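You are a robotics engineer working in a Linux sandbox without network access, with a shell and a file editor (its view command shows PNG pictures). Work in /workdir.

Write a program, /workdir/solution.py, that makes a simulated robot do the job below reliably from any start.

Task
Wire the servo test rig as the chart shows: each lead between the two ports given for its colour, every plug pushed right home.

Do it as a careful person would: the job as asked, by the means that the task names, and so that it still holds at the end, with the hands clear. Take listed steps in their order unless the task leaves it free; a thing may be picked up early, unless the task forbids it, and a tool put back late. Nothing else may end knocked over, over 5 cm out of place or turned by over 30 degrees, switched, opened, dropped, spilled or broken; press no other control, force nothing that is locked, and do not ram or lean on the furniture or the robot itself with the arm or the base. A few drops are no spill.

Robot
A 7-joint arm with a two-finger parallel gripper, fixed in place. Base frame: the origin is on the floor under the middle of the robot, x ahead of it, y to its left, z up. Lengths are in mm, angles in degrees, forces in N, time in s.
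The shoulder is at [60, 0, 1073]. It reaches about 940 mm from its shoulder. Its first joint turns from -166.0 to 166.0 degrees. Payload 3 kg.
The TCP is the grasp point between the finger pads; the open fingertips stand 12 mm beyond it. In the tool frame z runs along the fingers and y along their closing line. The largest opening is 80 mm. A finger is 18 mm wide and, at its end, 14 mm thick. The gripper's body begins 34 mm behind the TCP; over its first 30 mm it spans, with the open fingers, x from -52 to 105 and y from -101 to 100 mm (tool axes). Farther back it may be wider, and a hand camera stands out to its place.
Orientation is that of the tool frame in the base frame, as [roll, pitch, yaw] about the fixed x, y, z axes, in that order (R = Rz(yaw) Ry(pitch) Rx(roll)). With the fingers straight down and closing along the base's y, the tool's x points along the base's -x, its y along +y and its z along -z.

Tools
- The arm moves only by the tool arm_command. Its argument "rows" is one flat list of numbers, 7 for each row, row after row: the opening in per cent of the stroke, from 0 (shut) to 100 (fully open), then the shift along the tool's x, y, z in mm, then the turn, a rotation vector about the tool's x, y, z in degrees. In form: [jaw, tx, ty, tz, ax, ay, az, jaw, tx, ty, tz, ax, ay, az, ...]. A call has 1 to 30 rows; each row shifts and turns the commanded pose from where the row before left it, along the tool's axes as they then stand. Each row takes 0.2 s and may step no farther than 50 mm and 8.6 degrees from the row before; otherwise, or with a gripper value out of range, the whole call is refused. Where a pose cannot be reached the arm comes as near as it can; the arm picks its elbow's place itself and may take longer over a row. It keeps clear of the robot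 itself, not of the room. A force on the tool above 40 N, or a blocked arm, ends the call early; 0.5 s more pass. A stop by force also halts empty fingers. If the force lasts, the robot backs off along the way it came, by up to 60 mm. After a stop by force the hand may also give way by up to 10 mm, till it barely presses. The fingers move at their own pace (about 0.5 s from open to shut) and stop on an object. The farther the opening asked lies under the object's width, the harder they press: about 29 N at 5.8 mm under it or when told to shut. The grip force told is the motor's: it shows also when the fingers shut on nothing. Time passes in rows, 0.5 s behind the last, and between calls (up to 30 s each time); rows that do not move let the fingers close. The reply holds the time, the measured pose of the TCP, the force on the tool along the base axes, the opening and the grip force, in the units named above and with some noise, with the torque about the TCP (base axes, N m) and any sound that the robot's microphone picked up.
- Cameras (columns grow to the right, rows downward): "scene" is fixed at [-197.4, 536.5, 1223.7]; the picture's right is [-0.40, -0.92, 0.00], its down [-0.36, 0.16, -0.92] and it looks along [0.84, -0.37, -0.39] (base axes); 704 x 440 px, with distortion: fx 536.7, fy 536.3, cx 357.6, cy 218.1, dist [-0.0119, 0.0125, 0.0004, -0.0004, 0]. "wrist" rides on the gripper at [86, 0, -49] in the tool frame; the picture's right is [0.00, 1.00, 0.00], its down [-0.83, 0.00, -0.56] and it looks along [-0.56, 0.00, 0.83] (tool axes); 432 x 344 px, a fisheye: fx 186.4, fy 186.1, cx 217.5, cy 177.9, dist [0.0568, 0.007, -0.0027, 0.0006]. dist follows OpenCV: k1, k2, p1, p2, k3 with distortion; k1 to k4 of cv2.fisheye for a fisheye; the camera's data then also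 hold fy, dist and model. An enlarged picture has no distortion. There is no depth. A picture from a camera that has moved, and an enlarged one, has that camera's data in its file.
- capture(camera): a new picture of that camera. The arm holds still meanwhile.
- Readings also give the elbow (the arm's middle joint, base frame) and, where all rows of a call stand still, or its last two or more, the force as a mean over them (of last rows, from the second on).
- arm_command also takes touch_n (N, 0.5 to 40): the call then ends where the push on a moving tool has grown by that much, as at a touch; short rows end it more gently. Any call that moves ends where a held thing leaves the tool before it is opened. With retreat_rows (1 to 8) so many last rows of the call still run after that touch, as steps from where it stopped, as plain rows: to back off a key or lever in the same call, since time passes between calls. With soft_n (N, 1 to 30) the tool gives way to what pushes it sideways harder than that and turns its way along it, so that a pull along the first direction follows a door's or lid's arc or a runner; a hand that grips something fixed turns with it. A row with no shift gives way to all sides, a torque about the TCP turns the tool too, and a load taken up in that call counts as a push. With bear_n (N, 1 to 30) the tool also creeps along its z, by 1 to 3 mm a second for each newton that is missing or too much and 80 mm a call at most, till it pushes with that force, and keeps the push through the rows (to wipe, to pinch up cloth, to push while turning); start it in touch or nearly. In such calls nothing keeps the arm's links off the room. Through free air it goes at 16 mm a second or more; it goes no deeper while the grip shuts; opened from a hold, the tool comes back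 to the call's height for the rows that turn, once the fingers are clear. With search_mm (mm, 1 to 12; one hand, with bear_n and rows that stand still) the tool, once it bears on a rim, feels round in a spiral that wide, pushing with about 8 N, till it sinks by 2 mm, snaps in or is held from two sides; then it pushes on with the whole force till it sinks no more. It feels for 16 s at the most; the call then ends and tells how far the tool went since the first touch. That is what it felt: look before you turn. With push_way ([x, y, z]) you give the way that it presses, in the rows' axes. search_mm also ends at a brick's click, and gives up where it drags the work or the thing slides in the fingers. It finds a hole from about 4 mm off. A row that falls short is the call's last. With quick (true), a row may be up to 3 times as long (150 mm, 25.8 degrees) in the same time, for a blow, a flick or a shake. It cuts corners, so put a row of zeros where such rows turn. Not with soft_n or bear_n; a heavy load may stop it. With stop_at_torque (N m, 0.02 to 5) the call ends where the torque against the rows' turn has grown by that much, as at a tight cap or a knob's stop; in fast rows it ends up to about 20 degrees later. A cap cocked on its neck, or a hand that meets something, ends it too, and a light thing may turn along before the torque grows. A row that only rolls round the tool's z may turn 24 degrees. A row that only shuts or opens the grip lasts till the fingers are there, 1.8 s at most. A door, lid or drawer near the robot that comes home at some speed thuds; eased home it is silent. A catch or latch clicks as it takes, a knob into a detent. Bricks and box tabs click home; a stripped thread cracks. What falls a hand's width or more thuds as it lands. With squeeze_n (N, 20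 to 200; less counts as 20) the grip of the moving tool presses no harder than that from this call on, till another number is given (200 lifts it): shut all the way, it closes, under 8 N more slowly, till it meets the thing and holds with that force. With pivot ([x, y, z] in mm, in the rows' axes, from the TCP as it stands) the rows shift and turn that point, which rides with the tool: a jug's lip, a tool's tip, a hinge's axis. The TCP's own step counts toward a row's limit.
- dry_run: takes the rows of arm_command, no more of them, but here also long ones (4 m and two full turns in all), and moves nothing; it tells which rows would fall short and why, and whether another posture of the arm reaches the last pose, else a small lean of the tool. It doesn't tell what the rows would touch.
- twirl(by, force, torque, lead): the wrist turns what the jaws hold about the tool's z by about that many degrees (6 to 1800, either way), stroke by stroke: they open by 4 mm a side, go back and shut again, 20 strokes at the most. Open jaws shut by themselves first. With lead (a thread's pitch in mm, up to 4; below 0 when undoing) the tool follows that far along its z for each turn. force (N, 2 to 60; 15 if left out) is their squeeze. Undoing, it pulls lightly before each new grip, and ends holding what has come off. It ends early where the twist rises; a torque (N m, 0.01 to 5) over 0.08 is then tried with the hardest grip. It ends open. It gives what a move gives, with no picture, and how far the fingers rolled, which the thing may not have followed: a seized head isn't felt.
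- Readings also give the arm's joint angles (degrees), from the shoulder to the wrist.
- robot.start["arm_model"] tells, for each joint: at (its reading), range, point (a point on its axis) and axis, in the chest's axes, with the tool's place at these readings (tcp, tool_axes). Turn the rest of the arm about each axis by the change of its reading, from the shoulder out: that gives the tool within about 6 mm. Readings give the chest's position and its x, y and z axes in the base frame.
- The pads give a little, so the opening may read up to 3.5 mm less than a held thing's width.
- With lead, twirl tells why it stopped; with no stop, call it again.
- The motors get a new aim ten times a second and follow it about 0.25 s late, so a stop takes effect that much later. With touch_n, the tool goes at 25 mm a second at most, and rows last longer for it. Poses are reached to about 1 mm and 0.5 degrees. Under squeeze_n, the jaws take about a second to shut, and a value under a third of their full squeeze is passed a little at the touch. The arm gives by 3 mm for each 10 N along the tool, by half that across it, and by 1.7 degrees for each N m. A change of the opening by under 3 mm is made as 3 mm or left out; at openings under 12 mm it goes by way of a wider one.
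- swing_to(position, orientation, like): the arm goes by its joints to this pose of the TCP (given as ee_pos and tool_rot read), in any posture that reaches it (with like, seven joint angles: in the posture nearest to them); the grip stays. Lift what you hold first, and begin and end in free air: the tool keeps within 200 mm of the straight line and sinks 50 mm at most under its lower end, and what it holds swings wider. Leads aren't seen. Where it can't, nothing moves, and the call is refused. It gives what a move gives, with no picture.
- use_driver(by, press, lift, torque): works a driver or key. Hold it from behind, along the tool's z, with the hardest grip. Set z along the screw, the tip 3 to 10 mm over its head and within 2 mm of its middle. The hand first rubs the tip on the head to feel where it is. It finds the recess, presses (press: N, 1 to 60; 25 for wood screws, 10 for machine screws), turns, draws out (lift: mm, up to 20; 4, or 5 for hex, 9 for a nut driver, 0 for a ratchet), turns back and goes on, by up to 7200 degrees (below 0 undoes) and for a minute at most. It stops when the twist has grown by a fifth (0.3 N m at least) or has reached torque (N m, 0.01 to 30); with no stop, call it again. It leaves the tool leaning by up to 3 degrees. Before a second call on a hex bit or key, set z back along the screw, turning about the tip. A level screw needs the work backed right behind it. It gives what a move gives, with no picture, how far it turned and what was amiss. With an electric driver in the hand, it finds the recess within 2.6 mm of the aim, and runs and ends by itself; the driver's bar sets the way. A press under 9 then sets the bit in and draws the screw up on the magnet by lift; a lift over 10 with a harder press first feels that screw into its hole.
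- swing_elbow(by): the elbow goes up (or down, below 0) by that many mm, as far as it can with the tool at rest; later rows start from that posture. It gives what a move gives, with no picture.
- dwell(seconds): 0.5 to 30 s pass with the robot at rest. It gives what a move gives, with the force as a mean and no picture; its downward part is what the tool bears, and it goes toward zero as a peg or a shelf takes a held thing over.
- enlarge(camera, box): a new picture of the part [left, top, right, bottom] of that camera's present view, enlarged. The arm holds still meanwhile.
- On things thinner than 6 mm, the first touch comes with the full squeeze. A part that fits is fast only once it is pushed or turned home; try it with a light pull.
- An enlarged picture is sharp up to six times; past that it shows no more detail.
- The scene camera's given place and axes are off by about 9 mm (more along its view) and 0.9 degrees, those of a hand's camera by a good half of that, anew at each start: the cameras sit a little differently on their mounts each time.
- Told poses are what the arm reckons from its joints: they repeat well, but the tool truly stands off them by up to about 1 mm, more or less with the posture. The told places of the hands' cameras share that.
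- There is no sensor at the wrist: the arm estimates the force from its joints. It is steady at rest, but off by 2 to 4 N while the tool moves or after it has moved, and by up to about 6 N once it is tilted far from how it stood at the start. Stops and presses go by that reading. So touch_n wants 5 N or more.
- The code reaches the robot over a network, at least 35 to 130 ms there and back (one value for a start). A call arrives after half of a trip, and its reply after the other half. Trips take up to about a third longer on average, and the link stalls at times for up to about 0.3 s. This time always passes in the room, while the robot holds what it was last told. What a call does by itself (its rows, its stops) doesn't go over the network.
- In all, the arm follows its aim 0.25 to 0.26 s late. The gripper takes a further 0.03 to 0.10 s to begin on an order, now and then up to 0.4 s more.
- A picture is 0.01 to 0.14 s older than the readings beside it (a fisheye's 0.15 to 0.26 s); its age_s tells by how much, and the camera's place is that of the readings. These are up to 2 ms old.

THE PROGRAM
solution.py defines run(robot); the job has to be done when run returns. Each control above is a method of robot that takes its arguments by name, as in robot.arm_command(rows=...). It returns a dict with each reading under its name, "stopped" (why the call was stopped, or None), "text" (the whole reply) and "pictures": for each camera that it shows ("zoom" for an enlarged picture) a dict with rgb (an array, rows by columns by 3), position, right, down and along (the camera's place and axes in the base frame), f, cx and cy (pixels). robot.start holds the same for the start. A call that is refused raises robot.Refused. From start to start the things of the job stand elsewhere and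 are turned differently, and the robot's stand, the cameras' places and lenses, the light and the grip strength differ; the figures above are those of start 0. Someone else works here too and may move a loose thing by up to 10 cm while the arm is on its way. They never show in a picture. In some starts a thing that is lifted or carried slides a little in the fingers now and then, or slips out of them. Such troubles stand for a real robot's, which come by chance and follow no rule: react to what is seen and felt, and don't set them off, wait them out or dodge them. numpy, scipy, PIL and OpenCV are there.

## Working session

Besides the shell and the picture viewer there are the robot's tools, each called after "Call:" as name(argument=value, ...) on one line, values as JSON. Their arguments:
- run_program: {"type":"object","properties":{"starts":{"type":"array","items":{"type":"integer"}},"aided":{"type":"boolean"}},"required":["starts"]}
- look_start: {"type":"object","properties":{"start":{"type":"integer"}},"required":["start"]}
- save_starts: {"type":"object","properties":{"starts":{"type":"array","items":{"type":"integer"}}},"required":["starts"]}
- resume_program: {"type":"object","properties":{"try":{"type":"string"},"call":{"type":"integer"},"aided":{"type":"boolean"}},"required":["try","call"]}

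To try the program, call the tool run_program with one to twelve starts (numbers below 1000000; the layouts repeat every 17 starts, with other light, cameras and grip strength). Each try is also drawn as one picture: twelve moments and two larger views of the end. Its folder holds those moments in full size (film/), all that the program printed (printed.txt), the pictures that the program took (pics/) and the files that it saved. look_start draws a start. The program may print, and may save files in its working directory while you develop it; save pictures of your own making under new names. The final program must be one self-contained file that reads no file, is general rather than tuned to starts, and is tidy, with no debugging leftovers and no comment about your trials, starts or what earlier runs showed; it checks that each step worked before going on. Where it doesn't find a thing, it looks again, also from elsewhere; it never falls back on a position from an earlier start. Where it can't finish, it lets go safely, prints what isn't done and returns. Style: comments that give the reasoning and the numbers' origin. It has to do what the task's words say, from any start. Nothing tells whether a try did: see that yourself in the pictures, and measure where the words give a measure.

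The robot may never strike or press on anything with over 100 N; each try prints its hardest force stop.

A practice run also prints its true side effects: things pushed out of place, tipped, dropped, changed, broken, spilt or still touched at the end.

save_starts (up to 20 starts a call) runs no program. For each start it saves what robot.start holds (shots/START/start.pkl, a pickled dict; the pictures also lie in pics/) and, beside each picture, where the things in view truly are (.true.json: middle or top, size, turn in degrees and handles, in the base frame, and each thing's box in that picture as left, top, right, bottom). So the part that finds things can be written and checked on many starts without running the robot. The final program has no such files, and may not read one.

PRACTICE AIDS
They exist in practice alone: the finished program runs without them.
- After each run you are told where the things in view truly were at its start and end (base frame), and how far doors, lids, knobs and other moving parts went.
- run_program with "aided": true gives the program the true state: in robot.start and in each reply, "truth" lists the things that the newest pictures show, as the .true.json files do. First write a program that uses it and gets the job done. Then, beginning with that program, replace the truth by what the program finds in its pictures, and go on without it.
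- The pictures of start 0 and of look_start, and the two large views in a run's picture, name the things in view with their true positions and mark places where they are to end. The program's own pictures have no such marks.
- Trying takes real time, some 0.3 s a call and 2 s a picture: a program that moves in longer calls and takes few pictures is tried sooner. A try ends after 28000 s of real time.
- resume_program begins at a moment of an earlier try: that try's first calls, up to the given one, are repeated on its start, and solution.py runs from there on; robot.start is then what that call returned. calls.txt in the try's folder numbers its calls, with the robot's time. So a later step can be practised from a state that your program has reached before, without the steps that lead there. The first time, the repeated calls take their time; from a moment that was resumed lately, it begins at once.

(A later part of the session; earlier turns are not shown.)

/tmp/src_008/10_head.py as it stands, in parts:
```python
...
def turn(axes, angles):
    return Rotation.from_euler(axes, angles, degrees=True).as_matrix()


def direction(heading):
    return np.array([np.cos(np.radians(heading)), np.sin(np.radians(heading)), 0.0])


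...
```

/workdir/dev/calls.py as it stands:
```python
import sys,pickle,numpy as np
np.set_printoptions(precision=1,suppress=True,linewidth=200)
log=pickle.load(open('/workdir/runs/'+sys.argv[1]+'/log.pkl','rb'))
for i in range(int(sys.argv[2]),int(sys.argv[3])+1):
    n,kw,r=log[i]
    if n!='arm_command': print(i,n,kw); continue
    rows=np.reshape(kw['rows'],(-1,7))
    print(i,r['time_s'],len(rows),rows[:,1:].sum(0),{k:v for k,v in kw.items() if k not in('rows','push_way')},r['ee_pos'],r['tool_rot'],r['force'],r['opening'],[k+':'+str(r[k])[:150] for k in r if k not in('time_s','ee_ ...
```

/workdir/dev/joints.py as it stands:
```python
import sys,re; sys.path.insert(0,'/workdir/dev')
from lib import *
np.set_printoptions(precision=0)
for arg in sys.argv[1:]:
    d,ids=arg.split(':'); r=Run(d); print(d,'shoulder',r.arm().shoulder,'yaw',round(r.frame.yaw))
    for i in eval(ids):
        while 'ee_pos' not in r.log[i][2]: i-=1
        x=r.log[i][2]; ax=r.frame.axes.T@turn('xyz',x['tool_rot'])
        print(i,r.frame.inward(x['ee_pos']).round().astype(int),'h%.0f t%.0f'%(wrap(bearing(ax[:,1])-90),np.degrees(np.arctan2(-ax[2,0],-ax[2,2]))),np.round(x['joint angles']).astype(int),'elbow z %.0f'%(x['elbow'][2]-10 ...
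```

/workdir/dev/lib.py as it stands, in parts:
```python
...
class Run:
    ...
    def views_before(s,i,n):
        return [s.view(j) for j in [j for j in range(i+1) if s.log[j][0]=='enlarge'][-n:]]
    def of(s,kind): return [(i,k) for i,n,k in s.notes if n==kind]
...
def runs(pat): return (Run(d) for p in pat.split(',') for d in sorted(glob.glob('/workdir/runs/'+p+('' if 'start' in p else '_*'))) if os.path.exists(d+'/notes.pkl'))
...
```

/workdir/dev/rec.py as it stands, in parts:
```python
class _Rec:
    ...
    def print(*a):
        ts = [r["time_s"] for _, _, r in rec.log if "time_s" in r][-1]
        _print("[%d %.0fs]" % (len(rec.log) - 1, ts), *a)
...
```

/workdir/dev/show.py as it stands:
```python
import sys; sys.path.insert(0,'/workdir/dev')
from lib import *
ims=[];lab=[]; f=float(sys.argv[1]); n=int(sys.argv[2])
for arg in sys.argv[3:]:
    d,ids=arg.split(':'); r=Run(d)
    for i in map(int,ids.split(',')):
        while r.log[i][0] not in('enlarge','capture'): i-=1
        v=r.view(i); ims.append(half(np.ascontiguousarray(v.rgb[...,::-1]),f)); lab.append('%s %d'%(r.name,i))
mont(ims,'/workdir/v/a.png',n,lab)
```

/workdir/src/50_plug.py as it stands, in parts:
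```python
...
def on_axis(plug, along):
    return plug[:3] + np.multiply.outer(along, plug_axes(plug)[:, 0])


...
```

```bash
cd /workdir && python dev/joints.py "009_start1:range(606,650,3)" "009_start11:range(106,121,2)"; python - <<'E'
import sys; sys.path.insert(0,'/workdir/dev')
from lib import *
for r in runs('008,009'):
    j=np.array([x['joint angles'] for n,k,x in r.log if 'joint angles' in x]); print(r.name,j[::len(j)//12,2].round().astype(int),'j6',j[:,5].min(),'j7',j[:,6].min(),j[:,6].max())
E
```

```text
009_start1 shoulder [-631.  196.  332.] yaw 45
606 [-42 137  30] h-12 t20 [ 71  41 -24 120  72   8 -48] elbow z 188
609 [-44 138  30] h-12 t20 [ 70  41 -23 120  71   8 -48] elbow z 190
612 [-187  255  268] h0 t-12 [119 -15 -65 133 -12  66  16] elbow z 315
614 [-187    0  265] h0 t-12 [114 -18 -88 126 -23  68  -6] elbow z 302
618 [  -5 -258  116] h-0 t0 [ 161  -70 -127   60  -52   72  -17] elbow z 63
620 [ -44 -333  116] h-0 t-0 [ 160  -73 -128   50  -52   75  -26] elbow z 42
624 [ -83 -314  101] h21 t-0 [ 148  -69 -124   70  -56   69  -41] elbow z 72
627 [ -82 -314   14] h21 t0 [ 151  -76 -129   66  -58   63  -42] elbow z 27
630 [-170 -265  542] h0 t-0 [ 146  -39 -110   50  -39  110  -30] elbow z 227
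633 [-246 -239  305] h-0 t-0 [104 -33 -97 111 -35  68 -25] elbow z 260
636 [-26 -87  51] h0 t-1 [ 156  -63 -125   94  -60   58    6] elbow z 101
639 [-32 -88  92] h0 t-1 [ 153  -59 -122   96  -58   60    6] elbow z 125
642 [-188 -209  264] h-0 t-12 [ 127  -40 -108  101  -44   82  -14] elbow z 224
644 [-134 -170  116] h-0 t-0 [ 133  -53 -118  108  -57   57   -2] elbow z 161
648 [-215 -225  101] h-0 t0 [ 122  -52 -118  114  -58   54  -10] elbow z 166
009_start11 shoulder [-579.  281.  334.] yaw -45
105 [ 11 244 116] h-0 t-0 [-67  27  18 118 -13  37   5] elbow z 247
107 [ 12 133 116] h-0 t-0 [-76  29  17 114 -13  39  -6] elbow z 239
109 [-68 189 101] h-0 t0 [-74  19  18 134 -12  29  -2] elbow z 272
111 [-290  201  115] h-0 t-0 [-79 -14  24 174  16  20 -26] elbow z 325
113 [-291   91  116] h-0 t-0 [-91  -6  14 166   4  20 -36] elbow z 323
115 [-362  140  102] h-0 t0 [-136  -56   88  174   83   56  -83] elbow z 182 ('joint 4 at its end ', '10.0 mm and 0.0 degrees')
117 [ 11 208 116] h-0 t-0 [-164  -91   91  111   91   90  -50] elbow z -7
119 [ 11 208 116] h-0 t-0 [-164  -91   91  111   91   90  -50] elbow z -7 ('joint 1 at its end ', '37.0 mm and 0.0 degrees')
008/0 [-17  22  12   7   7  15  19  39  12   9  10  -1   7] j6 8.5 j7 -71.1 24.1
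008/10 [ -2   9  -2  -7 -20 -14 -28 -17 -23 -30 -25 -31 -29] j6 -5.3 j7 -121.6 65.2
008/16 [  0   6  25  11  24   5 -16 -10 -10  -4  16  -1   0] j6 5.8 j7 -172.0 66.5
008/2 [ -2   0   6  15   6  -9  -9   3   1  -6  -3 -22 -15] j6 -2.0 j7 -121.2 39.1
008/3 [  -4    1   -5    1  -12   -7    8  -28  -14  -38  -38 -118 -108] j6 -12.9 j7 -137.6 45.8
008/5 [  0 -19 -14  -2  -3   4  13 -18  -5  -1  -3  -4  -4] j6 9.1 j7 -75.1 93.4
009/1 [   0  -10  -21  -34  -16 -125  -95  -98  -50  -81  -82  -98  -42] j6 -17.7 j7 -130.9 119.5
009/11 [ -3  19  11  96  98  47  55  12  26  41   6  27 -16] j6 -7.5 j7 -192.9 106.2
009/12 [  0   9 -12  -2   1  11  -1   2  18  18   0   5   9] j6 -5.1 j7 -145.0 61.5
009/13 [   1  -18  -27 -142  -38 -109 -126  -24 -108 -136 -120 -118] j6 -6.1 j7 -105.6 84.6
009/14 [  0 -11  -6   0   4  14  15   8  22  26  33  17  16] j6 1.4 j7 -46.4 53.6
009/15 [  2   2 -15   4  12   3   9  10  21  21  26  26  20] j6 9.8 j7 -73.6 66.4
009/4 [  1   1   2  -8 -14  -2   2  -4  27  29  18  15  12] j6 -16.9 j7 -153.9 52.9
009/6 [ -1  28  28  32  28  23  33  48  20  23  15 -10  28] j6 4.3 j7 -66.1 106.1
009/7 [   2  -34  -18  -10   -6 -128  -72  -52  -33  -32  -36  -29  -21] j6 -10.1 j7 -92.8 54.7
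009/8 [   1  -17  -44  -25  -31  -41  -36  -41 -126 -123 -116 -114  -94] j6 4.9 j7 -94.4 80.8
009/9 [ -26    4  -10   34    9   -8   20  -11   16   -2 -138 -131] j6 -13.0 j7 -104.9 58.7
```

```bash
cd /workdir && python dev/show.py .6 5 009_start12:170,176,218,220,222 009_start15:308,342,376,378,380 009_start4:286,327,357,363,440; python dev/calls.py 009_start12 206 217 | cut -c1-150
```

```text
206 483.7 23 [  -4.9    1.  -452.    -0.    -0.   -22.8] {'touch_n': 10.0} [679.1, 101.9, 870.7] [-179.9, 0.5, -155.5] [6.3, 3.4, -4.2] 11.0 ["joints 
207 488.4 10 [111.7 -42.1  70.3   0.    0.   -0. ] {'touch_n': 10.0} [663.2, 86.4, 802.2] [-179.9, -0.1, -155.5] [3.7, 3.0, -0.2] 11.0 ["joints allow 
208 490.6 3 [ 0. -0. 42. -0.  0. -0.] {'touch_n': 10.0} [663.6, 86.0, 760.5] [-179.9, -0.1, -155.5] [3.7, 1.1, 4.0] 11.0 ["joints allow a turn about t
209 492.4 1 [0. 0. 0. 0. 0. 0.] {} [664.6, 86.8, 760.8] [-179.9, -0.2, -155.5] [2.1, 0.7, 2.5] 19.2 ["joints allow a turn about the tool's z of:[170.0
210 495.7 4 [ -0.   0. -70.  -0.  -0.  -0.] {'touch_n': 10.0} [664.4, 87.4, 818.2] [-179.8, -0.1, -155.6] [5.4, 4.4, -1.1] 19.6 ["joints allow a turn 
211 497.3 5 [ 0.  -0.  59.9  0.   0.  -0. ] {} [663.7, 86.0, 764.0] [-179.9, 0.0, -155.5] [0.3, 2.5, 12.1] 19.6 ["joints allow a turn about the tool's
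212 503.8 1 [0. 0. 0. 0. 0. 0.] {} [665.0, 86.6, 765.3] [-180.0, 0.0, -155.5] [3.5, 1.1, 1.1] 33.2 ["joints allow a turn about the tool's z of:[170.0,
213 507.3 4 [ -0.   0. -70.  -0.   0.  -0.] {'touch_n': 10.0} [665.6, 88.4, 820.8] [-179.9, 0.3, -155.5] [5.1, 4.2, 0.3] 33.2 ["joints allow a turn ab
214 509.1 6 [ 0.  -0.  62.6 -0.  -0.  -0. ] {} [665.7, 87.9, 764.2] [-179.4, 0.5, -155.6] [-2.3, 0.1, 12.1] 33.2 ["joints allow a turn about the tool'
215 510.4 1 [0. 0. 0. 0. 0. 0.] {} [665.4, 89.8, 762.5] [-179.8, 0.5, -155.5] [-0.5, 3.8, 9.0] 11.0 ["joints allow a turn about the tool's z of:[170.0
216 513.8 4 [ -0.   0. -70.  -0.   0.  -0.] {'touch_n': 10.0} [665.7, 89.3, 828.3] [-179.7, 0.3, -155.8] [5.6, 4.0, -2.4] 11.0 ["joints allow a turn a
217 515.9 10 [  47.   178.4 -173.1    2.2   12.   -20.5] {} [653.0, 122.5, 864.0] [-178.4, -1.3, -152.5] [10.9, 3.4, -4.7] 79.6 ["joints allow a turn 
```

View /workdir/v/a.png

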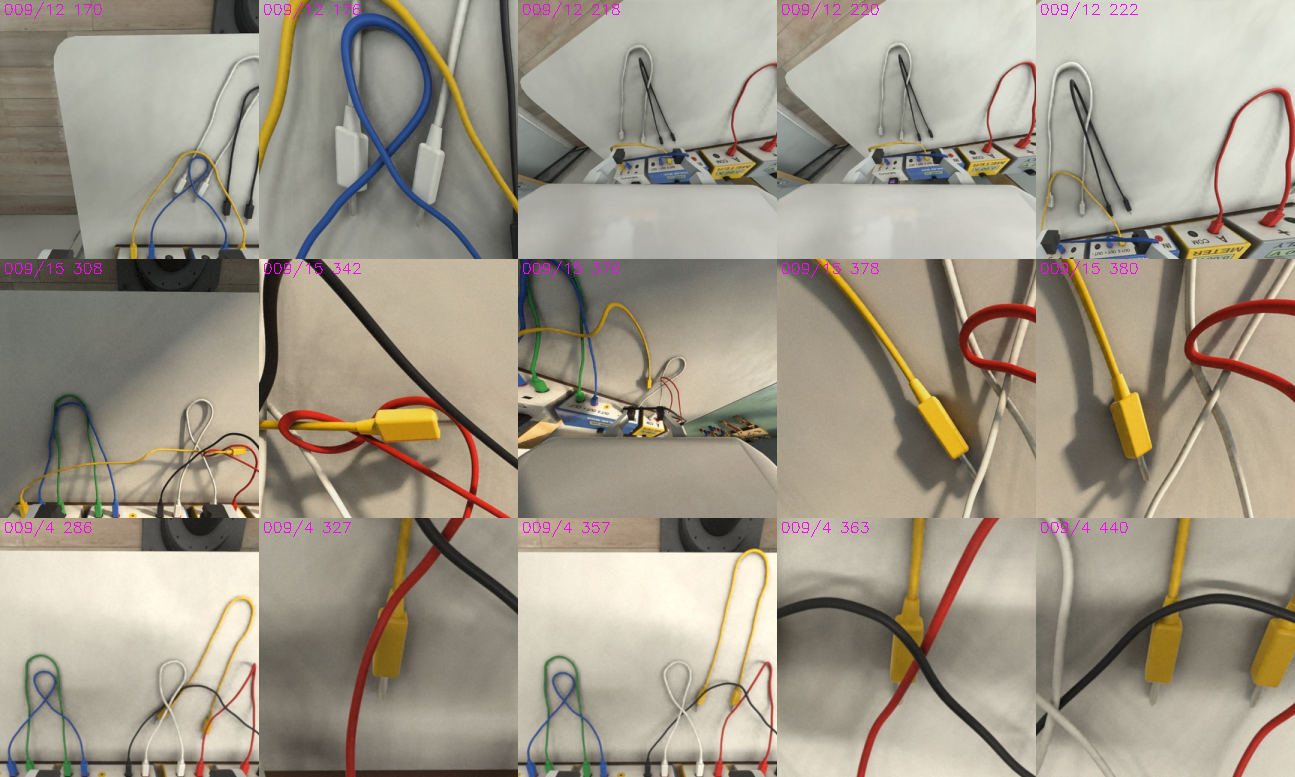

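```bash
cd /workdir && cat > dev/t13.py <<'E'
import sys,re; sys.path.insert(0,'/workdir/dev')
from lib import *
E={}
for r in runs(sys.argv[1]):
    for i,k in r.of('inspect'):
        p=k['plug']; T=[t for v in r.views_before(i,3) for t in v.truth if t[0]==k['colour']]
        if not T: continue
        t=min(T,key=lambda t:np.linalg.norm(t[1]-p[:3])); d=(t[1]+3.5*direction(t[2])-on_axis(p,3.5))@turn('z',p[3]); e=np.r_[d,t[3]-90-p[4]]
        E.setdefault(k['colour'],[]).append(e)
        if abs(e[3])>5 or np.abs(d).max()>3.5: print(r.name,i,k['colour'],p,'err',e)
for c,e in E.items(): print(c,len(e),np.median(e,0),np.percentile(np.abs(e),90,axis=0))
E
python dev/t13.py 008,009; python dev/show.py .6 5 009_start7:137,162,164,189,361 009_start11:98,100,170 009_start1:17,104,106,153,284 009_start13:107,134
```

```text
008/16 63 white [-229.    25.4    4.3  175.6    0.1   -0.2] err [ -30.2 -120.7    2.3   -0.1]
009/1 911 red [-56.  156.6   6.1 -49.2   0.    6. ] err [30.2 11.1 -1.7 -0. ]
009/1 949 red [-206.9  256.     8.4 -181.7    1.2   -1.3] err [-67.4  -3.1  -4.   -1.2]
009/1 989 red [-267.6  297.7    5.9 -171.4   -0.2   -0.7] err [-88.7  -8.5  -1.5   0.2]
009/11 147 white [-69.8   7.4  14.  126.8  -0.7  -1.1] err [27.9 67.5 -7.3  0.7]
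009/13 178 white [-365.6  379.6    9.2   73.9   19.     0.9] err [-179.8 -309.5   -0.7   -9. ]
white 51 [ 0.3 -0.3  0.   0.3] [2.1 1.9 2.3 2.4]
green 46 [ 0.2 -0.5 -0.1 -0.6] [1.2 1.6 1.  1.1]
red 77 [-0.8 -0.5 -0.6  0. ] [1.8 1.4 1.6 2.5]
black 59 [-0.1 -0.6 -0.5 -0.5] [1.5 1.4 1.3 1.9]
yellow 65 [ 0.2  0.1 -0.1 -0.6] [1.4 1.5 1.2 1.9]
```

View /workdir/v/a.png

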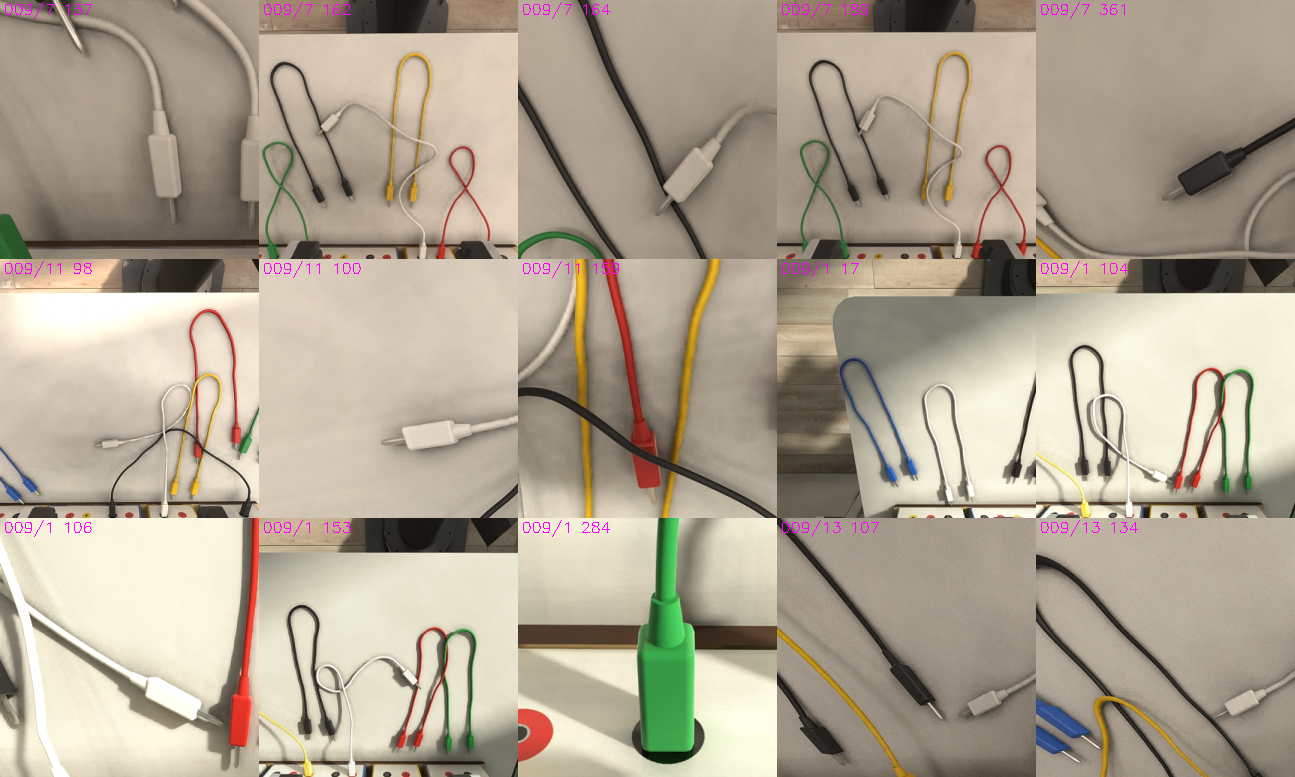

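```bash
cd /workdir && wc -l src/*.py && cat src/10_head.py src/30_arm.py
```

```text
   91 src/10_head.py
   67 src/20_view.py
  165 src/30_arm.py
  153 src/40_rig.py
   41 src/45_chart.py
  237 src/50_plug.py
   48 src/60_clutter.py
  229 src/70_grasp.py
  377 src/80_job.py
 1408 total
"""Wire the servo test rig as its chart shows.

The program finds the rig, calibrates the hand camera on the row of sockets,
reads the chart, and then takes the plugs one by one from above by their
square bodies and pushes each into its socket till it snaps home.

Nearly everything is worked out in the rig's frame: the origin is on the table
under the middle of the socket row, x points into the rig's face (so the leads
lie at x < 0), y to the left and z up. Units are mm, degrees, N and s.
"""
import itertools

import cv2
import numpy as np
from scipy import ndimage
from scipy.optimize import least_squares
from scipy.spatial.transform import Rotation

# The rig, as measured by triangulation. Sockets are listed from left to right.
PORT_NAMES = ("SUPPLY -", "SUPPLY +", "METER A", "METER COM", "IN +", "IN -",
              "OUT S", "OUT +", "OUT -", "SERVO -", "SERVO +", "SERVO S")
PORT_RINGS = ("black", "red", "red", "black", "red", "black",
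              "yellow", "red", "black", "black", "red", "yellow")
PORT_Y = 269.0 - np.array([0, 38, 127, 165, 236, 270, 324, 358, 392, 466, 502, 538])
PORT_Z = 43.0
PORTS = np.c_[np.zeros(12), PORT_Y, np.full(12, PORT_Z)]
RING_RADIUS = 8.5
BOX_TOP = 78.0
RIG_HALF_LENGTH = 322.0
BLUE_TOP = np.array([50.0, -46.0])       # middle of the pulse box's lid, 205 x 100
YELLOW_TOP = np.array([50.0, 123.0])     # middle of the meter's lid, 100 x 100

COLOURS = ("red", "yellow", "green", "blue", "black", "white")

# The hand, from the robot's data sheet.
STROKE = 80.0
FINGERTIP = 12.0                         # fingertips beyond the TCP
SHOULDER_HEIGHT = 333.0                  # over the arm's foot, which is level with the table


class GiveUp(Exception):
    """The job cannot go on; the message says why."""


def unit(v):
    return v / np.linalg.norm(v, axis=-1, keepdims=True)


def wrap(angle):
    return (angle + 180.0) % 360.0 - 180.0


def turn(axes, angles):
    return Rotation.from_euler(axes, angles, degrees=True).as_matrix()


def direction(heading):
    return np.array([np.cos(np.radians(heading)), np.sin(np.radians(heading)), 0.0])


def bearing(v):
    return np.degrees(np.arctan2(v[1], v[0]))


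def disc(diameter):
    size = int(round(diameter)) | 1
    return cv2.getStructuringElement(cv2.MORPH_ELLIPSE, (size, size))


def level_grid(xs, ys, z):
    """Points of a level plane; rows run along x and columns along y."""
    x, y = np.meshgrid(xs, ys, indexing="ij")
    return np.dstack([x, y, np.full(x.shape, float(z))])


class Frame:
    """An upright frame, given by its origin and yaw in the base frame."""

    def __init__(self, origin=(0.0, 0.0, 0.0), yaw=0.0):
        self.origin, self.yaw, self.axes = np.array(origin, float), yaw, turn("z", yaw)

    def inward(self, points):
        return (np.asarray(points, float) - self.origin) @ self.axes

    def outward(self, points):
        return np.asarray(points, float) @ self.axes.T + self.origin

    def moved(self, shift, yaw):
        return Frame(self.outward(shift), self.yaw + yaw)


# --------------------------------------------------------------------- arm

ROW_TIME = 0.2
ROW_TURN = 8.0                           # a row may turn 8.6 degrees
ROWS_PER_CALL = 30
# From the arm's model: the wrist's centre lies 207 behind the TCP and 88 beside
# the tool's axis, and gets 719 from the shoulder with the elbow straight.
WRIST_BACK, WRIST_ASIDE, MOST_STRETCH = 207.0, 88.0, 702.0


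def pose(place, heading=0.0, tilt=0.0):
    """A hand pose. The fingers point down and close across `heading`, with the
    camera behind them; `tilt` leans the hand back, toward the camera's side."""
    return np.array([*place, heading, tilt], float)


def tool_axes(hand):
    return turn("ZY", [hand[3], 180.0 - hand[4]])


class Arm:
    """Moves, readings and pictures, all in one working frame."""

    def __init__(self, robot):
        self.robot = robot
        self.frame, self.mount = Frame(), NO_MOUNT_ERROR
        self.reply = robot.start
        self.gap = robot.start["opening"]
        self.shoulder_in_base = np.add(robot.start["chest position"], robot.start["arm_model"]["point"][0])
        self.aim = self.measured()
        self.lens = robot.start["pictures"]["wrist"]
        camera = View(self.lens, self.frame)
        self.camera_place = (camera.place - self.place) @ self.axes
        self.camera_axes = self.axes.T @ camera.axes

    def measured(self):
        return np.array(self.reply["ee_pos"], float), turn("xyz", self.reply["tool_rot"])

    @property
    def place(self):
        return self.frame.inward(self.reply["ee_pos"])

    @property
    def axes(self):
        return self.frame.axes.T @ self.measured()[1]

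    @property
    def force(self):
        return np.array(self.reply.get("mean force", self.reply["force"])) @ self.frame.axes

    @property
    def opening(self):
        return self.reply["opening"]

    @property
    def shoulder(self):
        return self.frame.inward(self.shoulder_in_base)

    @property
    def hand(self):
        """The commanded pose."""
        place, axes = self.frame.inward(self.aim[0]), self.frame.axes.T @ self.aim[1]
        tilt = np.degrees(np.arctan2(-axes[2, 0], -axes[2, 2]))
        return pose(place, self.unwound(place, bearing(axes[:, 1]) - 90.0), tilt)

    def unwound(self, place, heading):
        """The heading counted so that the last joint (-209 to 119, so centred
        45 degrees off the line from the shoulder) gets there inside its range."""
        middle = bearing(place - self.shoulder) + 45.0
        return middle + wrap(heading - middle)

    def stretch(self, hand):
        """How far the wrist's centre is from the shoulder in this pose."""
        along = tool_axes(hand)[:, 2]
        to_wrist = hand[:3] - WRIST_BACK * along - self.shoulder
        return np.hypot(to_wrist @ along, np.linalg.norm(np.cross(to_wrist, along)) - WRIST_ASIDE)

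    def viewpoint(self, camera, heading=0.0, tilt=0.0):
        """The hand pose that puts the camera at this place, or as near as the arm reaches."""
        hand = pose(camera, heading, tilt)
        hand[:3] -= tool_axes(hand) @ self.camera_place
        return self.in_reach(hand)

    def in_reach(self, hand):
        hand = hand.copy()
        while self.stretch(hand) > MOST_STRETCH:
            hand[:3] += 3.0 * direction(bearing(self.shoulder - hand[:3]))
        return hand

    def send(self, rows, **options):
        """Runs rows; false if they were stopped."""
        for first in range(0, len(rows), ROWS_PER_CALL):
            part = np.array(rows[first:first + ROWS_PER_CALL], float)
            self.reply = self.robot.arm_command(rows=part.ravel().tolist(), **options)
            way = [self.aim]
            for row in part:
                place, axes = way[-1]
                way += [(place + axes @ step[1:4], axes @ Rotation.from_rotvec(step[4:], degrees=True).as_matrix())
                        for step in np.linspace(0, 1, 41)[1:, None] * row]
            # The next rows count from the end of these; after a touch, from as far along
            # them as the tool got; after other stops and presses, from where the tool is.
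            place, axes = self.measured()
            if "on the row's line" in self.reply["text"]:
                self.aim = min(way, key=lambda w: np.sum((w[0] - place) ** 2) + 1e3 * np.sum((w[1] - axes) ** 2))
            elif self.reply["stopped"] or "bear_n" in options or "commanded pose" in self.reply["text"]:
                self.aim = place, axes
            else:
                self.aim = way[-1]
            if self.reply["stopped"]:
                return False
        return True

    def still(self, count):
        return [[100.0 * self.gap / STROKE, 0, 0, 0, 0, 0, 0]] * count

    def go(self, *hands, speed=200.0, gap=None, settle=0, **options):
        """Goes through the poses on straight lines; true if it got to the last."""
        if gap is not None:
            self.gap = gap
        rows, last = [], self.hand
        place, axes = last[:3], self.frame.axes.T @ self.aim[1]
        for hand in hands:
            hand = pose(hand[:3], self.unwound(hand[:3], hand[3]), hand[4])
            steps = max(np.linalg.norm(hand[:3] - last[:3]) / (speed * ROW_TIME),
                        (np.linalg.norm(hand[3:] - last[3:]) + abs(np.degrees(axes[2, 1]))) / ROW_TURN, 1)
            for between in np.linspace(last, hand, int(np.ceil(steps)) + 1)[1:]:
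                next_axes = tool_axes(between)
                spin = Rotation.from_matrix(axes.T @ next_axes).as_rotvec(degrees=True)
                rows.append([100.0 * self.gap / STROKE, *((between[:3] - place) @ axes), *spin])
                place, axes = between[:3], next_axes
            last = hand
        return self.send(rows + self.still(settle), **options) and np.linalg.norm(self.place - place) < 6.0

    def rest_at(self, *hands, **options):
        """Goes to a pose in free air and comes to rest. There the tool stands within a
        millimetre of its aim, which puts right what a press has left unknown of it."""
        self.go(*hands, settle=3, **options)
        place, axes = self.measured()
        miss = Rotation.from_matrix(self.aim[1].T @ axes).as_rotvec(degrees=True)
        trust = 1.0 if np.linalg.norm(place - self.aim[0]) > 2.5 or np.linalg.norm(miss) > 1.0 else 0.3
        self.aim = (self.aim[0] + trust * (place - self.aim[0]),
                    self.aim[1] @ Rotation.from_rotvec(trust * miss, degrees=True).as_matrix())

    def grip(self, gap):
        self.gap = gap
        self.send(self.still(1))

    def capture(self, camera="wrist"):
        picture = self.robot.capture(camera=camera)["pictures"][camera]
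        return View(picture, self.frame, self.mount if camera == "wrist" else NO_MOUNT_ERROR)

    def zoom(self, points):
        """An enlarged picture from the hand camera that takes in these points."""
        axes = self.axes @ self.camera_axes
        lens = dict(self.lens, position=self.place + self.axes @ self.camera_place,
                    right=axes[:, 0], down=axes[:, 1], along=axes[:, 2])
        uv = View(lens, Frame(), self.mount).project(np.reshape(points, (-1, 3)))
        size = np.array(self.lens["rgb"].shape[1::-1])
        # A box under a sixth of the picture's width would show no more detail.
        half = np.clip((uv.max(0) - uv.min(0)) / 2, size[0] / 12, size / 2)
        middle = np.clip((uv.max(0) + uv.min(0)) / 2, half, size - half)
        box = np.round([*(middle - half), *(middle + half)]).astype(int).tolist()
        return View(self.robot.enlarge(camera="wrist", box=box)["pictures"]["zoom"], self.frame, self.mount)
```

```bash
cd /workdir && cat src/80_job.py
```

```text
# --------------------------------------------------------------------- job

SURVEY_X = (-260.0, -330.0, -190.0)      # each new search looks from another of these
SURVEY_Y = (270.0, 0.0, -270.0)
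TRAVEL_Z = 88.0                          # the fingertips then pass 27 over the seated plugs
SNAG_N = 10.0                            # the force reading wanders by up to 6 N
PUSH_N = 30.0                            # push fits take up to 24 N, plus that error
HELD_OPENING = (9.5, 13.0)               # the 12 mm body reads 11.1 between the soft pads
EMPTY_OPENING = 1.5                      # under this not even a cable is held
SOCKET_GAP = 19.0                        # opened so far, the fingers fit between plugs 34 apart
HOME_SLACK = 3.5                         # a plug that has not snapped in stands out by 5 or more
TRIES_PER_LEAD, ROUNDS = 7, 4


class Job:
    def __init__(self, arm):
        self.arm = arm
        self.wiring = {}
        self.filled = set()              # sockets with a plug in them
        self.home = set()                # those of them where it is right home
        self.lying = {}                  # for each colour, the (pose, score) of its loose plugs
        self.tried = np.empty((0, 5))

    def empty_ports(self, colour):
        return [port for port in self.wiring[colour] if port not in self.filled]

    def unfinished(self):
        return [colour for colour in COLOURS if not self.wiring or not self.home.issuperset(self.wiring[colour])]

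    # ---- looking

    def survey(self, colours, near_y, x=SURVEY_X[0], thorough=False):
        """Looks over the table from high up for the loose plugs of these colours."""
        fits = {colour: [] for colour in colours}
        first = float(np.clip(near_y, SURVEY_Y[-1], SURVEY_Y[0]))
        for y in [first] + sorted((y for y in SURVEY_Y if abs(y - first) > 30), key=lambda y: abs(y - first)):
            self.arm.rest_at(self.arm.viewpoint([x, 0.9 * y, 330], 0, -12), gap=STROKE)
            view = self.arm.zoom([[-380, y, 0], [0, y, 0], [-190, y - 200, 0], [-190, y + 200, 0]])
            ys = np.arange(max(y - 190, TABLE_Y[0]), min(y + 190, TABLE_Y[1]))
            for colour in colours:
                fits[colour] = distinct(fits[colour] + find_plugs([view], colour, np.arange(*TABLE_X), ys))
            # Shadows and the light between them can pass for black and white plugs, but not so well.
            if not thorough and all(sum(score > 0.66 for _, score in fits[colour]) >= len(self.empty_ports(colour))
                                    for colour in colours):
                break
        for colour in colours:
            self.lying[colour] = [fit for fit in fits[colour][:4] if fit[1] > 0.35]
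            print("survey", colour, [(p[[0, 1, 3]].round(), round(s, 2)) for p, s in self.lying[colour]])  # DEV

    def close_views(self, place):
        """Three pictures of a place, from either side and from behind."""
        x, y = place[:2]
        near = min(x - 10, -75.0)        # keeps the fingers, 86 ahead of the camera, off the rig
        box = np.r_[level_grid([x - 50, x + 50], [y - 50, y + 50], 0), level_grid([x - 30, x + 30], [y - 35, y + 35], 45)]
        views = []
        for camera in ([near, y + 55, 165], [near, y - 55, 165], [near - 80, y, 150]):
            self.arm.rest_at(self.arm.viewpoint(camera), gap=STROKE)
            views.append(self.arm.zoom(box))
        return views

    def inspect(self, colour, rough, recentre=True):
        """Measures a loose plug and all round it; gives the grasp to use, or None."""
        views = self.close_views(rough)
        xs, ys = (rough[i] + np.arange(-48, 49.0) for i in (0, 1))
        plugs = [(c, plug, score) for c in COLOURS
                 for plug, score in find_plugs(views, c, xs, ys, (6, 11, 16, 22, 30), most=3)]
        mine = [(np.linalg.norm(plug[:2] - rough[:2]) / 100 - score, i)
                for i, (c, plug, score) in enumerate(plugs) if c == colour and score > 0.42]
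        print("close", [(c, p, round(s, 2)) for c, p, s in plugs if s > 0.3])  # DEV
        if not mine:
            return None
        _, plug, score = plugs.pop(min(mine)[1])
        if recentre and np.linalg.norm(plug[:2] - rough[:2]) > 22:
            return self.inspect(colour, plug, recentre=False)
        others = [(c, other) for c, other, other_score in plugs if other_score > 0.48]
        cables = cables_near(views, plug[:3], others + [(colour, plug)])
        own = cables.pop(colour)
        grasp = plan_grasp(self.arm, plug, self.empty_ports(colour), self.filled, [other for _, other in others],
                           own, np.concatenate(list(cables.values())), self.tried)
        if grasp:
            grasp.cost += 25.0 * max(0.53 - score, 0)         # a poor fit may be no plug at all
        note("inspect", colour=colour, plug=plug, others=others, own=own, cables=cables, port=self.empty_ports(colour), seated=set(self.filled), grasp=grasp and vars(grasp))  # DEV
        if grasp: print("grasp", grasp.along, grasp.askew, grasp.hand.round(), "cost %.1f" % grasp.cost, "SWEEP" * int(grasp.sweep.any()), "back %.0f" % np.linalg.norm(grasp.back) * int(grasp.back.any()), grasp.final)  # DEV
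        return grasp

    def choose_grasp(self, colour):
        """Inspects the likeliest plugs of a lead till one is easy to take; gives the best grasp, or None."""
        grasps = []
        for plug, _ in self.lying[colour]:
            grasp = self.inspect(colour, plug)
            grasps += [grasp] if grasp else []
            if grasp and grasp.cost < 1.5:
                break
        return min(grasps, key=lambda g: g.cost, default=None)

    def check(self, port):
        """Looks at a socket and notes its state. Gives how far its plug stands out, or None."""
        self.arm.rest_at(pose([-35, PORT_Y[port], TRAVEL_Z + 12]), gap=STROKE)
        out = standing_out(self.arm.zoom(PORTS[port] + [[10, 25, 0], [-55, -25, 0]]), port)
        print("out", port, out)  # DEV
        note("seated", colour=[c for c in COLOURS if port in self.wiring[c]][0], port=port, out=out)  # DEV
        self.filled.discard(port)
        self.home.discard(port)
        if out is not None:
            self.filled.add(port)
            if out < HOME_SLACK:
                self.home.add(port)
        return out

    # ---- handling loose plugs

    def holding(self):
        return HELD_OPENING[0] < self.arm.opening < HELD_OPENING[1]

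    def take(self, grasp):
        """Carries out a grasp and lifts the plug; true if something is in the fingers."""
        arm, hand = self.arm, grasp.hand
        over = hand + [0, 0, grasp.contact[2] + BODY[2] + 1.2 - grasp.floor, 0, 0]
        aside = over + [*grasp.sweep, 0, 0]
        arm.go(pose([*aside[:2], max(TRAVEL_Z, arm.hand[2])], *hand[3:]), gap=0 if grasp.sweep.any() else grasp.gap)
        down = arm.go(aside + [0, 0, 12, 0, 0], speed=100)
        if down and grasp.sweep.any():
            down = arm.go(aside, over, speed=25, touch_n=SNAG_N)
            arm.grip(grasp.gap)
        if down:
            arm.go(hand, speed=25, touch_n=SNAG_N)
        print("down", arm.place - hand[:3], arm.force, arm.reply["stopped"])  # DEV
        if np.linalg.norm(arm.place - hand[:3]) > 4.0:
            return False
        arm.grip(0)
        print("shut", arm.opening, arm.reply["finger_force"], arm.force)  # DEV
        if arm.opening < EMPTY_OPENING:
            return False
        free = hand + [*grasp.back[:2], 5, 0, 0]
        # Drawing back further while rising keeps the pin off the rig and sheds what lies across it.
        top = free[:2] - 12.0 * direction(hand[3])[:2] * (abs(wrap(hand[3])) < 90)
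        lifted = arm.go(hand + [0, 0, 3, 0, 0], free, pose([*top, TRAVEL_Z], *hand[3:]), speed=25, touch_n=SNAG_N)
        print("lifted", lifted, arm.opening, arm.force)  # DEV
        return lifted and arm.opening > EMPTY_OPENING

    def let_go(self):
        """Opens the fingers and rises. A cable that has caught on them is felt,
        and is shed by shutting them or by opening them wider."""
        arm = self.arm
        for gap in (min(max(arm.opening, 12.0) + 8.0, STROKE), 45.0, 5.0):
            arm.grip(gap)
            low = arm.hand
            if arm.go(pose([*low[:2], max(low[2], TRAVEL_Z)], *low[3:]), speed=100, touch_n=SNAG_N):
                return
            print("caught", arm.force)  # DEV
            arm.go(low, speed=60)

    def set_down(self):
        """Lowers what is held, if anything, where it is and lets go."""
        arm = self.arm
        if arm.gap == 0 and arm.opening > EMPTY_OPENING:
            arm.go(pose([*arm.hand[:2], 18.0], *arm.hand[3:]), speed=100, touch_n=SNAG_N)
        self.let_go()

    def room_below(self, y):
        """The free room round a part of the table, seen from where the hand is."""
        self.arm.send(self.arm.still(2))
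        reach = 0.45 * self.arm.place[2] + 50
        return free_room(self.arm.zoom(level_grid([TABLE_X[0], -70], [y - reach, y + reach], 0)))

    def lay_down(self, colour, tilt):
        """Lays the held plug, which is level at this tilt, on a free place nearby, pointing at the rig."""
        arm, tilt = self.arm, np.clip(tilt, -15, 15)
        lookout = arm.in_reach(pose([-190, np.clip(arm.hand[1], -300, 300), 200], 0, tilt))
        if arm.opening > EMPTY_OPENING and arm.go(lookout, speed=100, touch_n=SNAG_N):
            spots = level_grid(np.arange(-290, -105, 5), np.arange(-340, 341, 5), 0).reshape(-1, 3)
            merit = (np.minimum(self.room_below(arm.hand[1])(spots), ROOM_WANTED)
                     - 0.08 * np.linalg.norm(spots[:, :2] - arm.hand[:2], axis=1))
            for port in self.filled.intersection(self.wiring[colour]):
                merit -= np.maximum(np.linalg.norm(spots - PORTS[port], axis=1) - 0.7 * CABLE_LENGTH, 0)
            arm.go(arm.in_reach(pose([*spots[merit.argmax(), :2], 70], 0, tilt)), speed=100, touch_n=SNAG_N)
        print("laid", arm.hand, arm.reply["stopped"])  # DEV
        self.set_down()

    def lay_out(self, colour):
        """Hoists a lead by the plug that is held, clear of all others (dragged sideways
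        it would hook them), and lays it out before its sockets. Gives the socket for the
        held plug, or None if the lead caught or was lost."""
        arm = self.arm

        def hanging_over(spot, height):
            return arm.in_reach(pose([spot[0] + HANG_BACK, spot[1], height]))

        high = HANG_HEIGHT + 75.0        # the free plug then passes over plugged leads
        x, y = arm.hand[:2]
        if not (arm.go(hanging_over([np.clip(x - 50, -280, -150), y], high), speed=100, touch_n=SNAG_N)
                and self.holding()):
            print("hoist failed", arm.place, arm.force, arm.opening, arm.reply["stopped"])  # DEV
            return None
        ports = self.wiring[colour]
        port, landing, bend = plan_layout(self.room_below(PORT_Y[ports].mean()), ports)
        print("layout", port, landing[:2], bend[:2].round())  # DEV
        note("layout", colour=colour, port=port, landing=landing, bend=bend)  # DEV
        arm.go(hanging_over(landing, high), speed=60, settle=5)
        at_bend = max(HANG_HEIGHT - np.linalg.norm(bend - landing), TRAVEL_Z)
        arm.go(hanging_over(landing, HANG_HEIGHT), hanging_over(bend, at_bend), speed=60)
        return port if self.holding() else None

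    def draw_out(self):
        """A lead that catches when hoisted lies under plugged ones; near the table it slides out."""
        hand = self.arm.hand
        if self.arm.opening > EMPTY_OPENING:
            self.arm.go(pose([*hand[:2], 60], *hand[3:]), pose([-290, np.clip(hand[1], -300, 300), 60], *hand[3:]),
                        speed=100, touch_n=SNAG_N)
        print("drawn", self.arm.place, self.arm.opening, self.arm.reply["stopped"])  # DEV
        self.set_down()

    # ---- at the sockets

    def carry(self, colour, port, home):
        """Takes the held plug before a socket, feeling for a snag all the way.
        True if it is still in the fingers there, and of the right colour."""
        arm, start, end = self.arm, self.arm.hand, home - [STAND_OFF, 0, 0, 0, 0]
        way = (pose([min(start[0], -110.0), *start[1:3]], *start[3:]), pose([-110.0, end[1], TRAVEL_Z], *end[3:]),
               pose([*end[:2], TRAVEL_Z - 10], *end[3:]), end)
        if not (arm.go(*way, speed=100, settle=2, touch_n=SNAG_N) and self.holding()):
            print("carry failed", arm.place, arm.force, arm.opening, arm.reply["stopped"])  # DEV
            return False
        plug = seated_plug(port, STAND_OFF)
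        view = arm.zoom(plug[:3] + 28 * np.r_[np.eye(3), -np.eye(3)])
        note("held", colour=colour, plug=plug, expected=plug + [*(arm.place - arm.hand[:3]), 0, 0, 0])  # DEV
        return any(colour_of(view, seated_plug(port, STAND_OFF + slid)) == colour for slid in (0, 10))

    def press(self, **options):
        """Presses the held plug toward the rig; true if it is heard to snap home."""
        arm = self.arm
        arm.send(arm.still(10), bear_n=PUSH_N, push_way=arm.axes[0].tolist(), **options)
        print("search" if options else "bear", arm.place - self.dev_home[:3], arm.force, arm.reply.get("heard"), arm.reply["stopped"])  # DEV
        return "snap" in str(arm.reply.get("heard"))

    def push_in(self, home):
        """Pushes the held plug into the socket before it, `home` being the hand's pose
        at the end. True if the pin is in the hole, if maybe not all the way."""
        arm = self.arm
        self.dev_home = home  # DEV
        # The snap comes 6 before home. The pin's spring takes some 7 N on entering; more is the panel.
        arm.go(home - [7, 0, 0, 0, 0], speed=12, touch_n=12)
        print("entered %.1f" % (17 + arm.place[0] - home[0]), arm.place - home[:3], arm.force, bool(arm.reply["stopped"]))  # DEV
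        if (not arm.reply["stopped"] and self.press()) or self.press(search_mm=5):
            return True
        found = "sank" in str(arm.reply["stopped"])
        if found:
            self.press()
        return found

    def leave_socket(self):
        self.arm.grip(SOCKET_GAP)
        # Backward, because a press may leave the aim some millimetres deep in the panel.
        self.arm.go(self.arm.hand + [-7, 0, 16, 0, 0], self.arm.hand + [-20, 0, 40, 0, 0], speed=90)

    def grip_at_socket(self, port, out):
        """Takes hold of a plug that stands in its socket."""
        hand = pose(on_axis(seated_plug(port, out), -4.0) + [0, 0, 7])
        self.dev_home = hand + [out, 0, 0, 0, 0]  # DEV
        self.arm.go(pose([*hand[:2], TRAVEL_Z + 12]), gap=SOCKET_GAP)
        if not self.arm.go(hand, speed=25, touch_n=SNAG_N):
            return False
        self.arm.grip(0)
        print("regrip", self.arm.opening)  # DEV
        return self.holding()

    def finish(self, port):
        """Sees that the plug in a socket is right home. One that went in at a slant
        binds; let go, it straightens, and can then be pushed on with a new grip."""
        out = self.check(port)
        for _ in range(3):
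            if out is None or port in self.home:
                return
            if self.grip_at_socket(port, out) and not self.press():
                self.press(search_mm=2)
            self.leave_socket()
            out = self.check(port)

    def plug_in(self, colour, homes):
        """Takes the held plug to a socket and pushes it in. `homes` holds, for each
        empty socket of its lead, the hand's pose with the plug home there."""
        port = next(iter(homes)) if len(homes) == 1 else self.lay_out(colour)
        if port is None:
            self.draw_out()
        elif not self.carry(colour, port, homes[port]):
            self.lay_down(colour, homes[port][4])
        elif not self.push_in(homes[port]):
            self.arm.rest_at(self.arm.hand - [STAND_OFF, 0, 0, 0, 0], speed=60)
            self.lay_down(colour, homes[port][4])
        else:
            self.leave_socket()
            self.finish(port)

    def replug(self, colour, port):
        """Pulls a plug out of its socket and starts over with it."""
        arm, out = self.arm, self.check(port)
        print("REPLUG", port)  # DEV
        if out is None:
            return
        if self.grip_at_socket(port, out):
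            home = arm.hand + [out, 0, 0, 0, 0]
            pulled = arm.go(home - [STAND_OFF + 20, 0, 0, 0, 0], speed=15, touch_n=PUSH_N)
            print("pulled", pulled, arm.place, arm.force, arm.opening, arm.reply["stopped"])  # DEV
            if pulled and self.holding():
                self.filled.discard(port)
                self.home.discard(port)
                self.plug_in(colour, {other: home + [0, PORT_Y[other] - PORT_Y[port], 0, 0, 0]
                                      for other in self.empty_ports(colour)})
                return
        self.let_go()
        self.finish(port)

    # ---- the job

    def connect(self, colour, grasp):
        """One try at one loose plug."""
        self.tried = np.r_[self.tried, [grasp.hand]]
        if not self.take(grasp):
            self.set_down()
        elif grasp.final and self.holding():
            self.plug_in(colour, {port: grasp.at_socket(port) for port in self.empty_ports(colour)})
        else:
            self.lay_down(colour, grasp.hand[4] - grasp.plug[4])

    def wire(self, colour):
        """Plugs in both ends of a lead that has just been surveyed."""
        misses = 0
        for attempt in range(TRIES_PER_LEAD):
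            ports = self.empty_ports(colour)
            if not ports or misses == len(SURVEY_X):
                return
            if attempt:
                self.survey([colour], PORT_Y[ports].mean(), SURVEY_X[misses], thorough=misses > 0)
            print("=====", colour, ports)  # DEV
            grasp = self.choose_grasp(colour)
            if grasp:
                self.connect(colour, grasp)
            else:
                misses += 1

    def do(self):
        find_rig(self.arm)
        calibrate(self.arm)
        note("cal", origin=self.arm.frame.origin, yaw=self.arm.frame.yaw, mount=self.arm.mount)  # DEV
        self.wiring = read_chart(self.arm)
        for _ in range(ROUNDS):
            # What a whole round has left undone is begun anew: a plug that will not go home
            # is pulled out, and so is a lone one, by which its other end can be laid out again.
            for colour in self.unfinished():
                for port in sorted(self.filled.intersection(self.wiring[colour])):
                    if port not in self.home or self.empty_ports(colour):
                        self.replug(colour, port)
            waiting = [colour for colour in COLOURS if self.empty_ports(colour)]
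            while waiting:
                # Handling one lead shifts others, so the order is planned afresh each time.
                self.survey(waiting, np.copysign(SURVEY_Y[0], self.arm.place[1]))
                lying = {c: [plug for plug, _ in self.lying[c][:len(self.empty_ports(c))]] for c in waiting}
                colour = plan_order(self.wiring, lying)[0]
                waiting.remove(colour)
                self.wire(colour)
            print("===== check")  # DEV
            for port in range(len(PORTS)):
                self.finish(port)
            if not self.unfinished():
                print("===== test"); self.replug("red", 1)  # DEV
                return


def run(robot):
    job = Job(Arm(robot))
    try:
        job.do()
    except GiveUp as reason:
        print("Stopped:", reason)
    job.arm.go(OVERVIEW)
    left = job.unfinished()
    print("Not wired: " + ", ".join(left) if left else "All six leads are wired, and every plug is seen to be home.")
```

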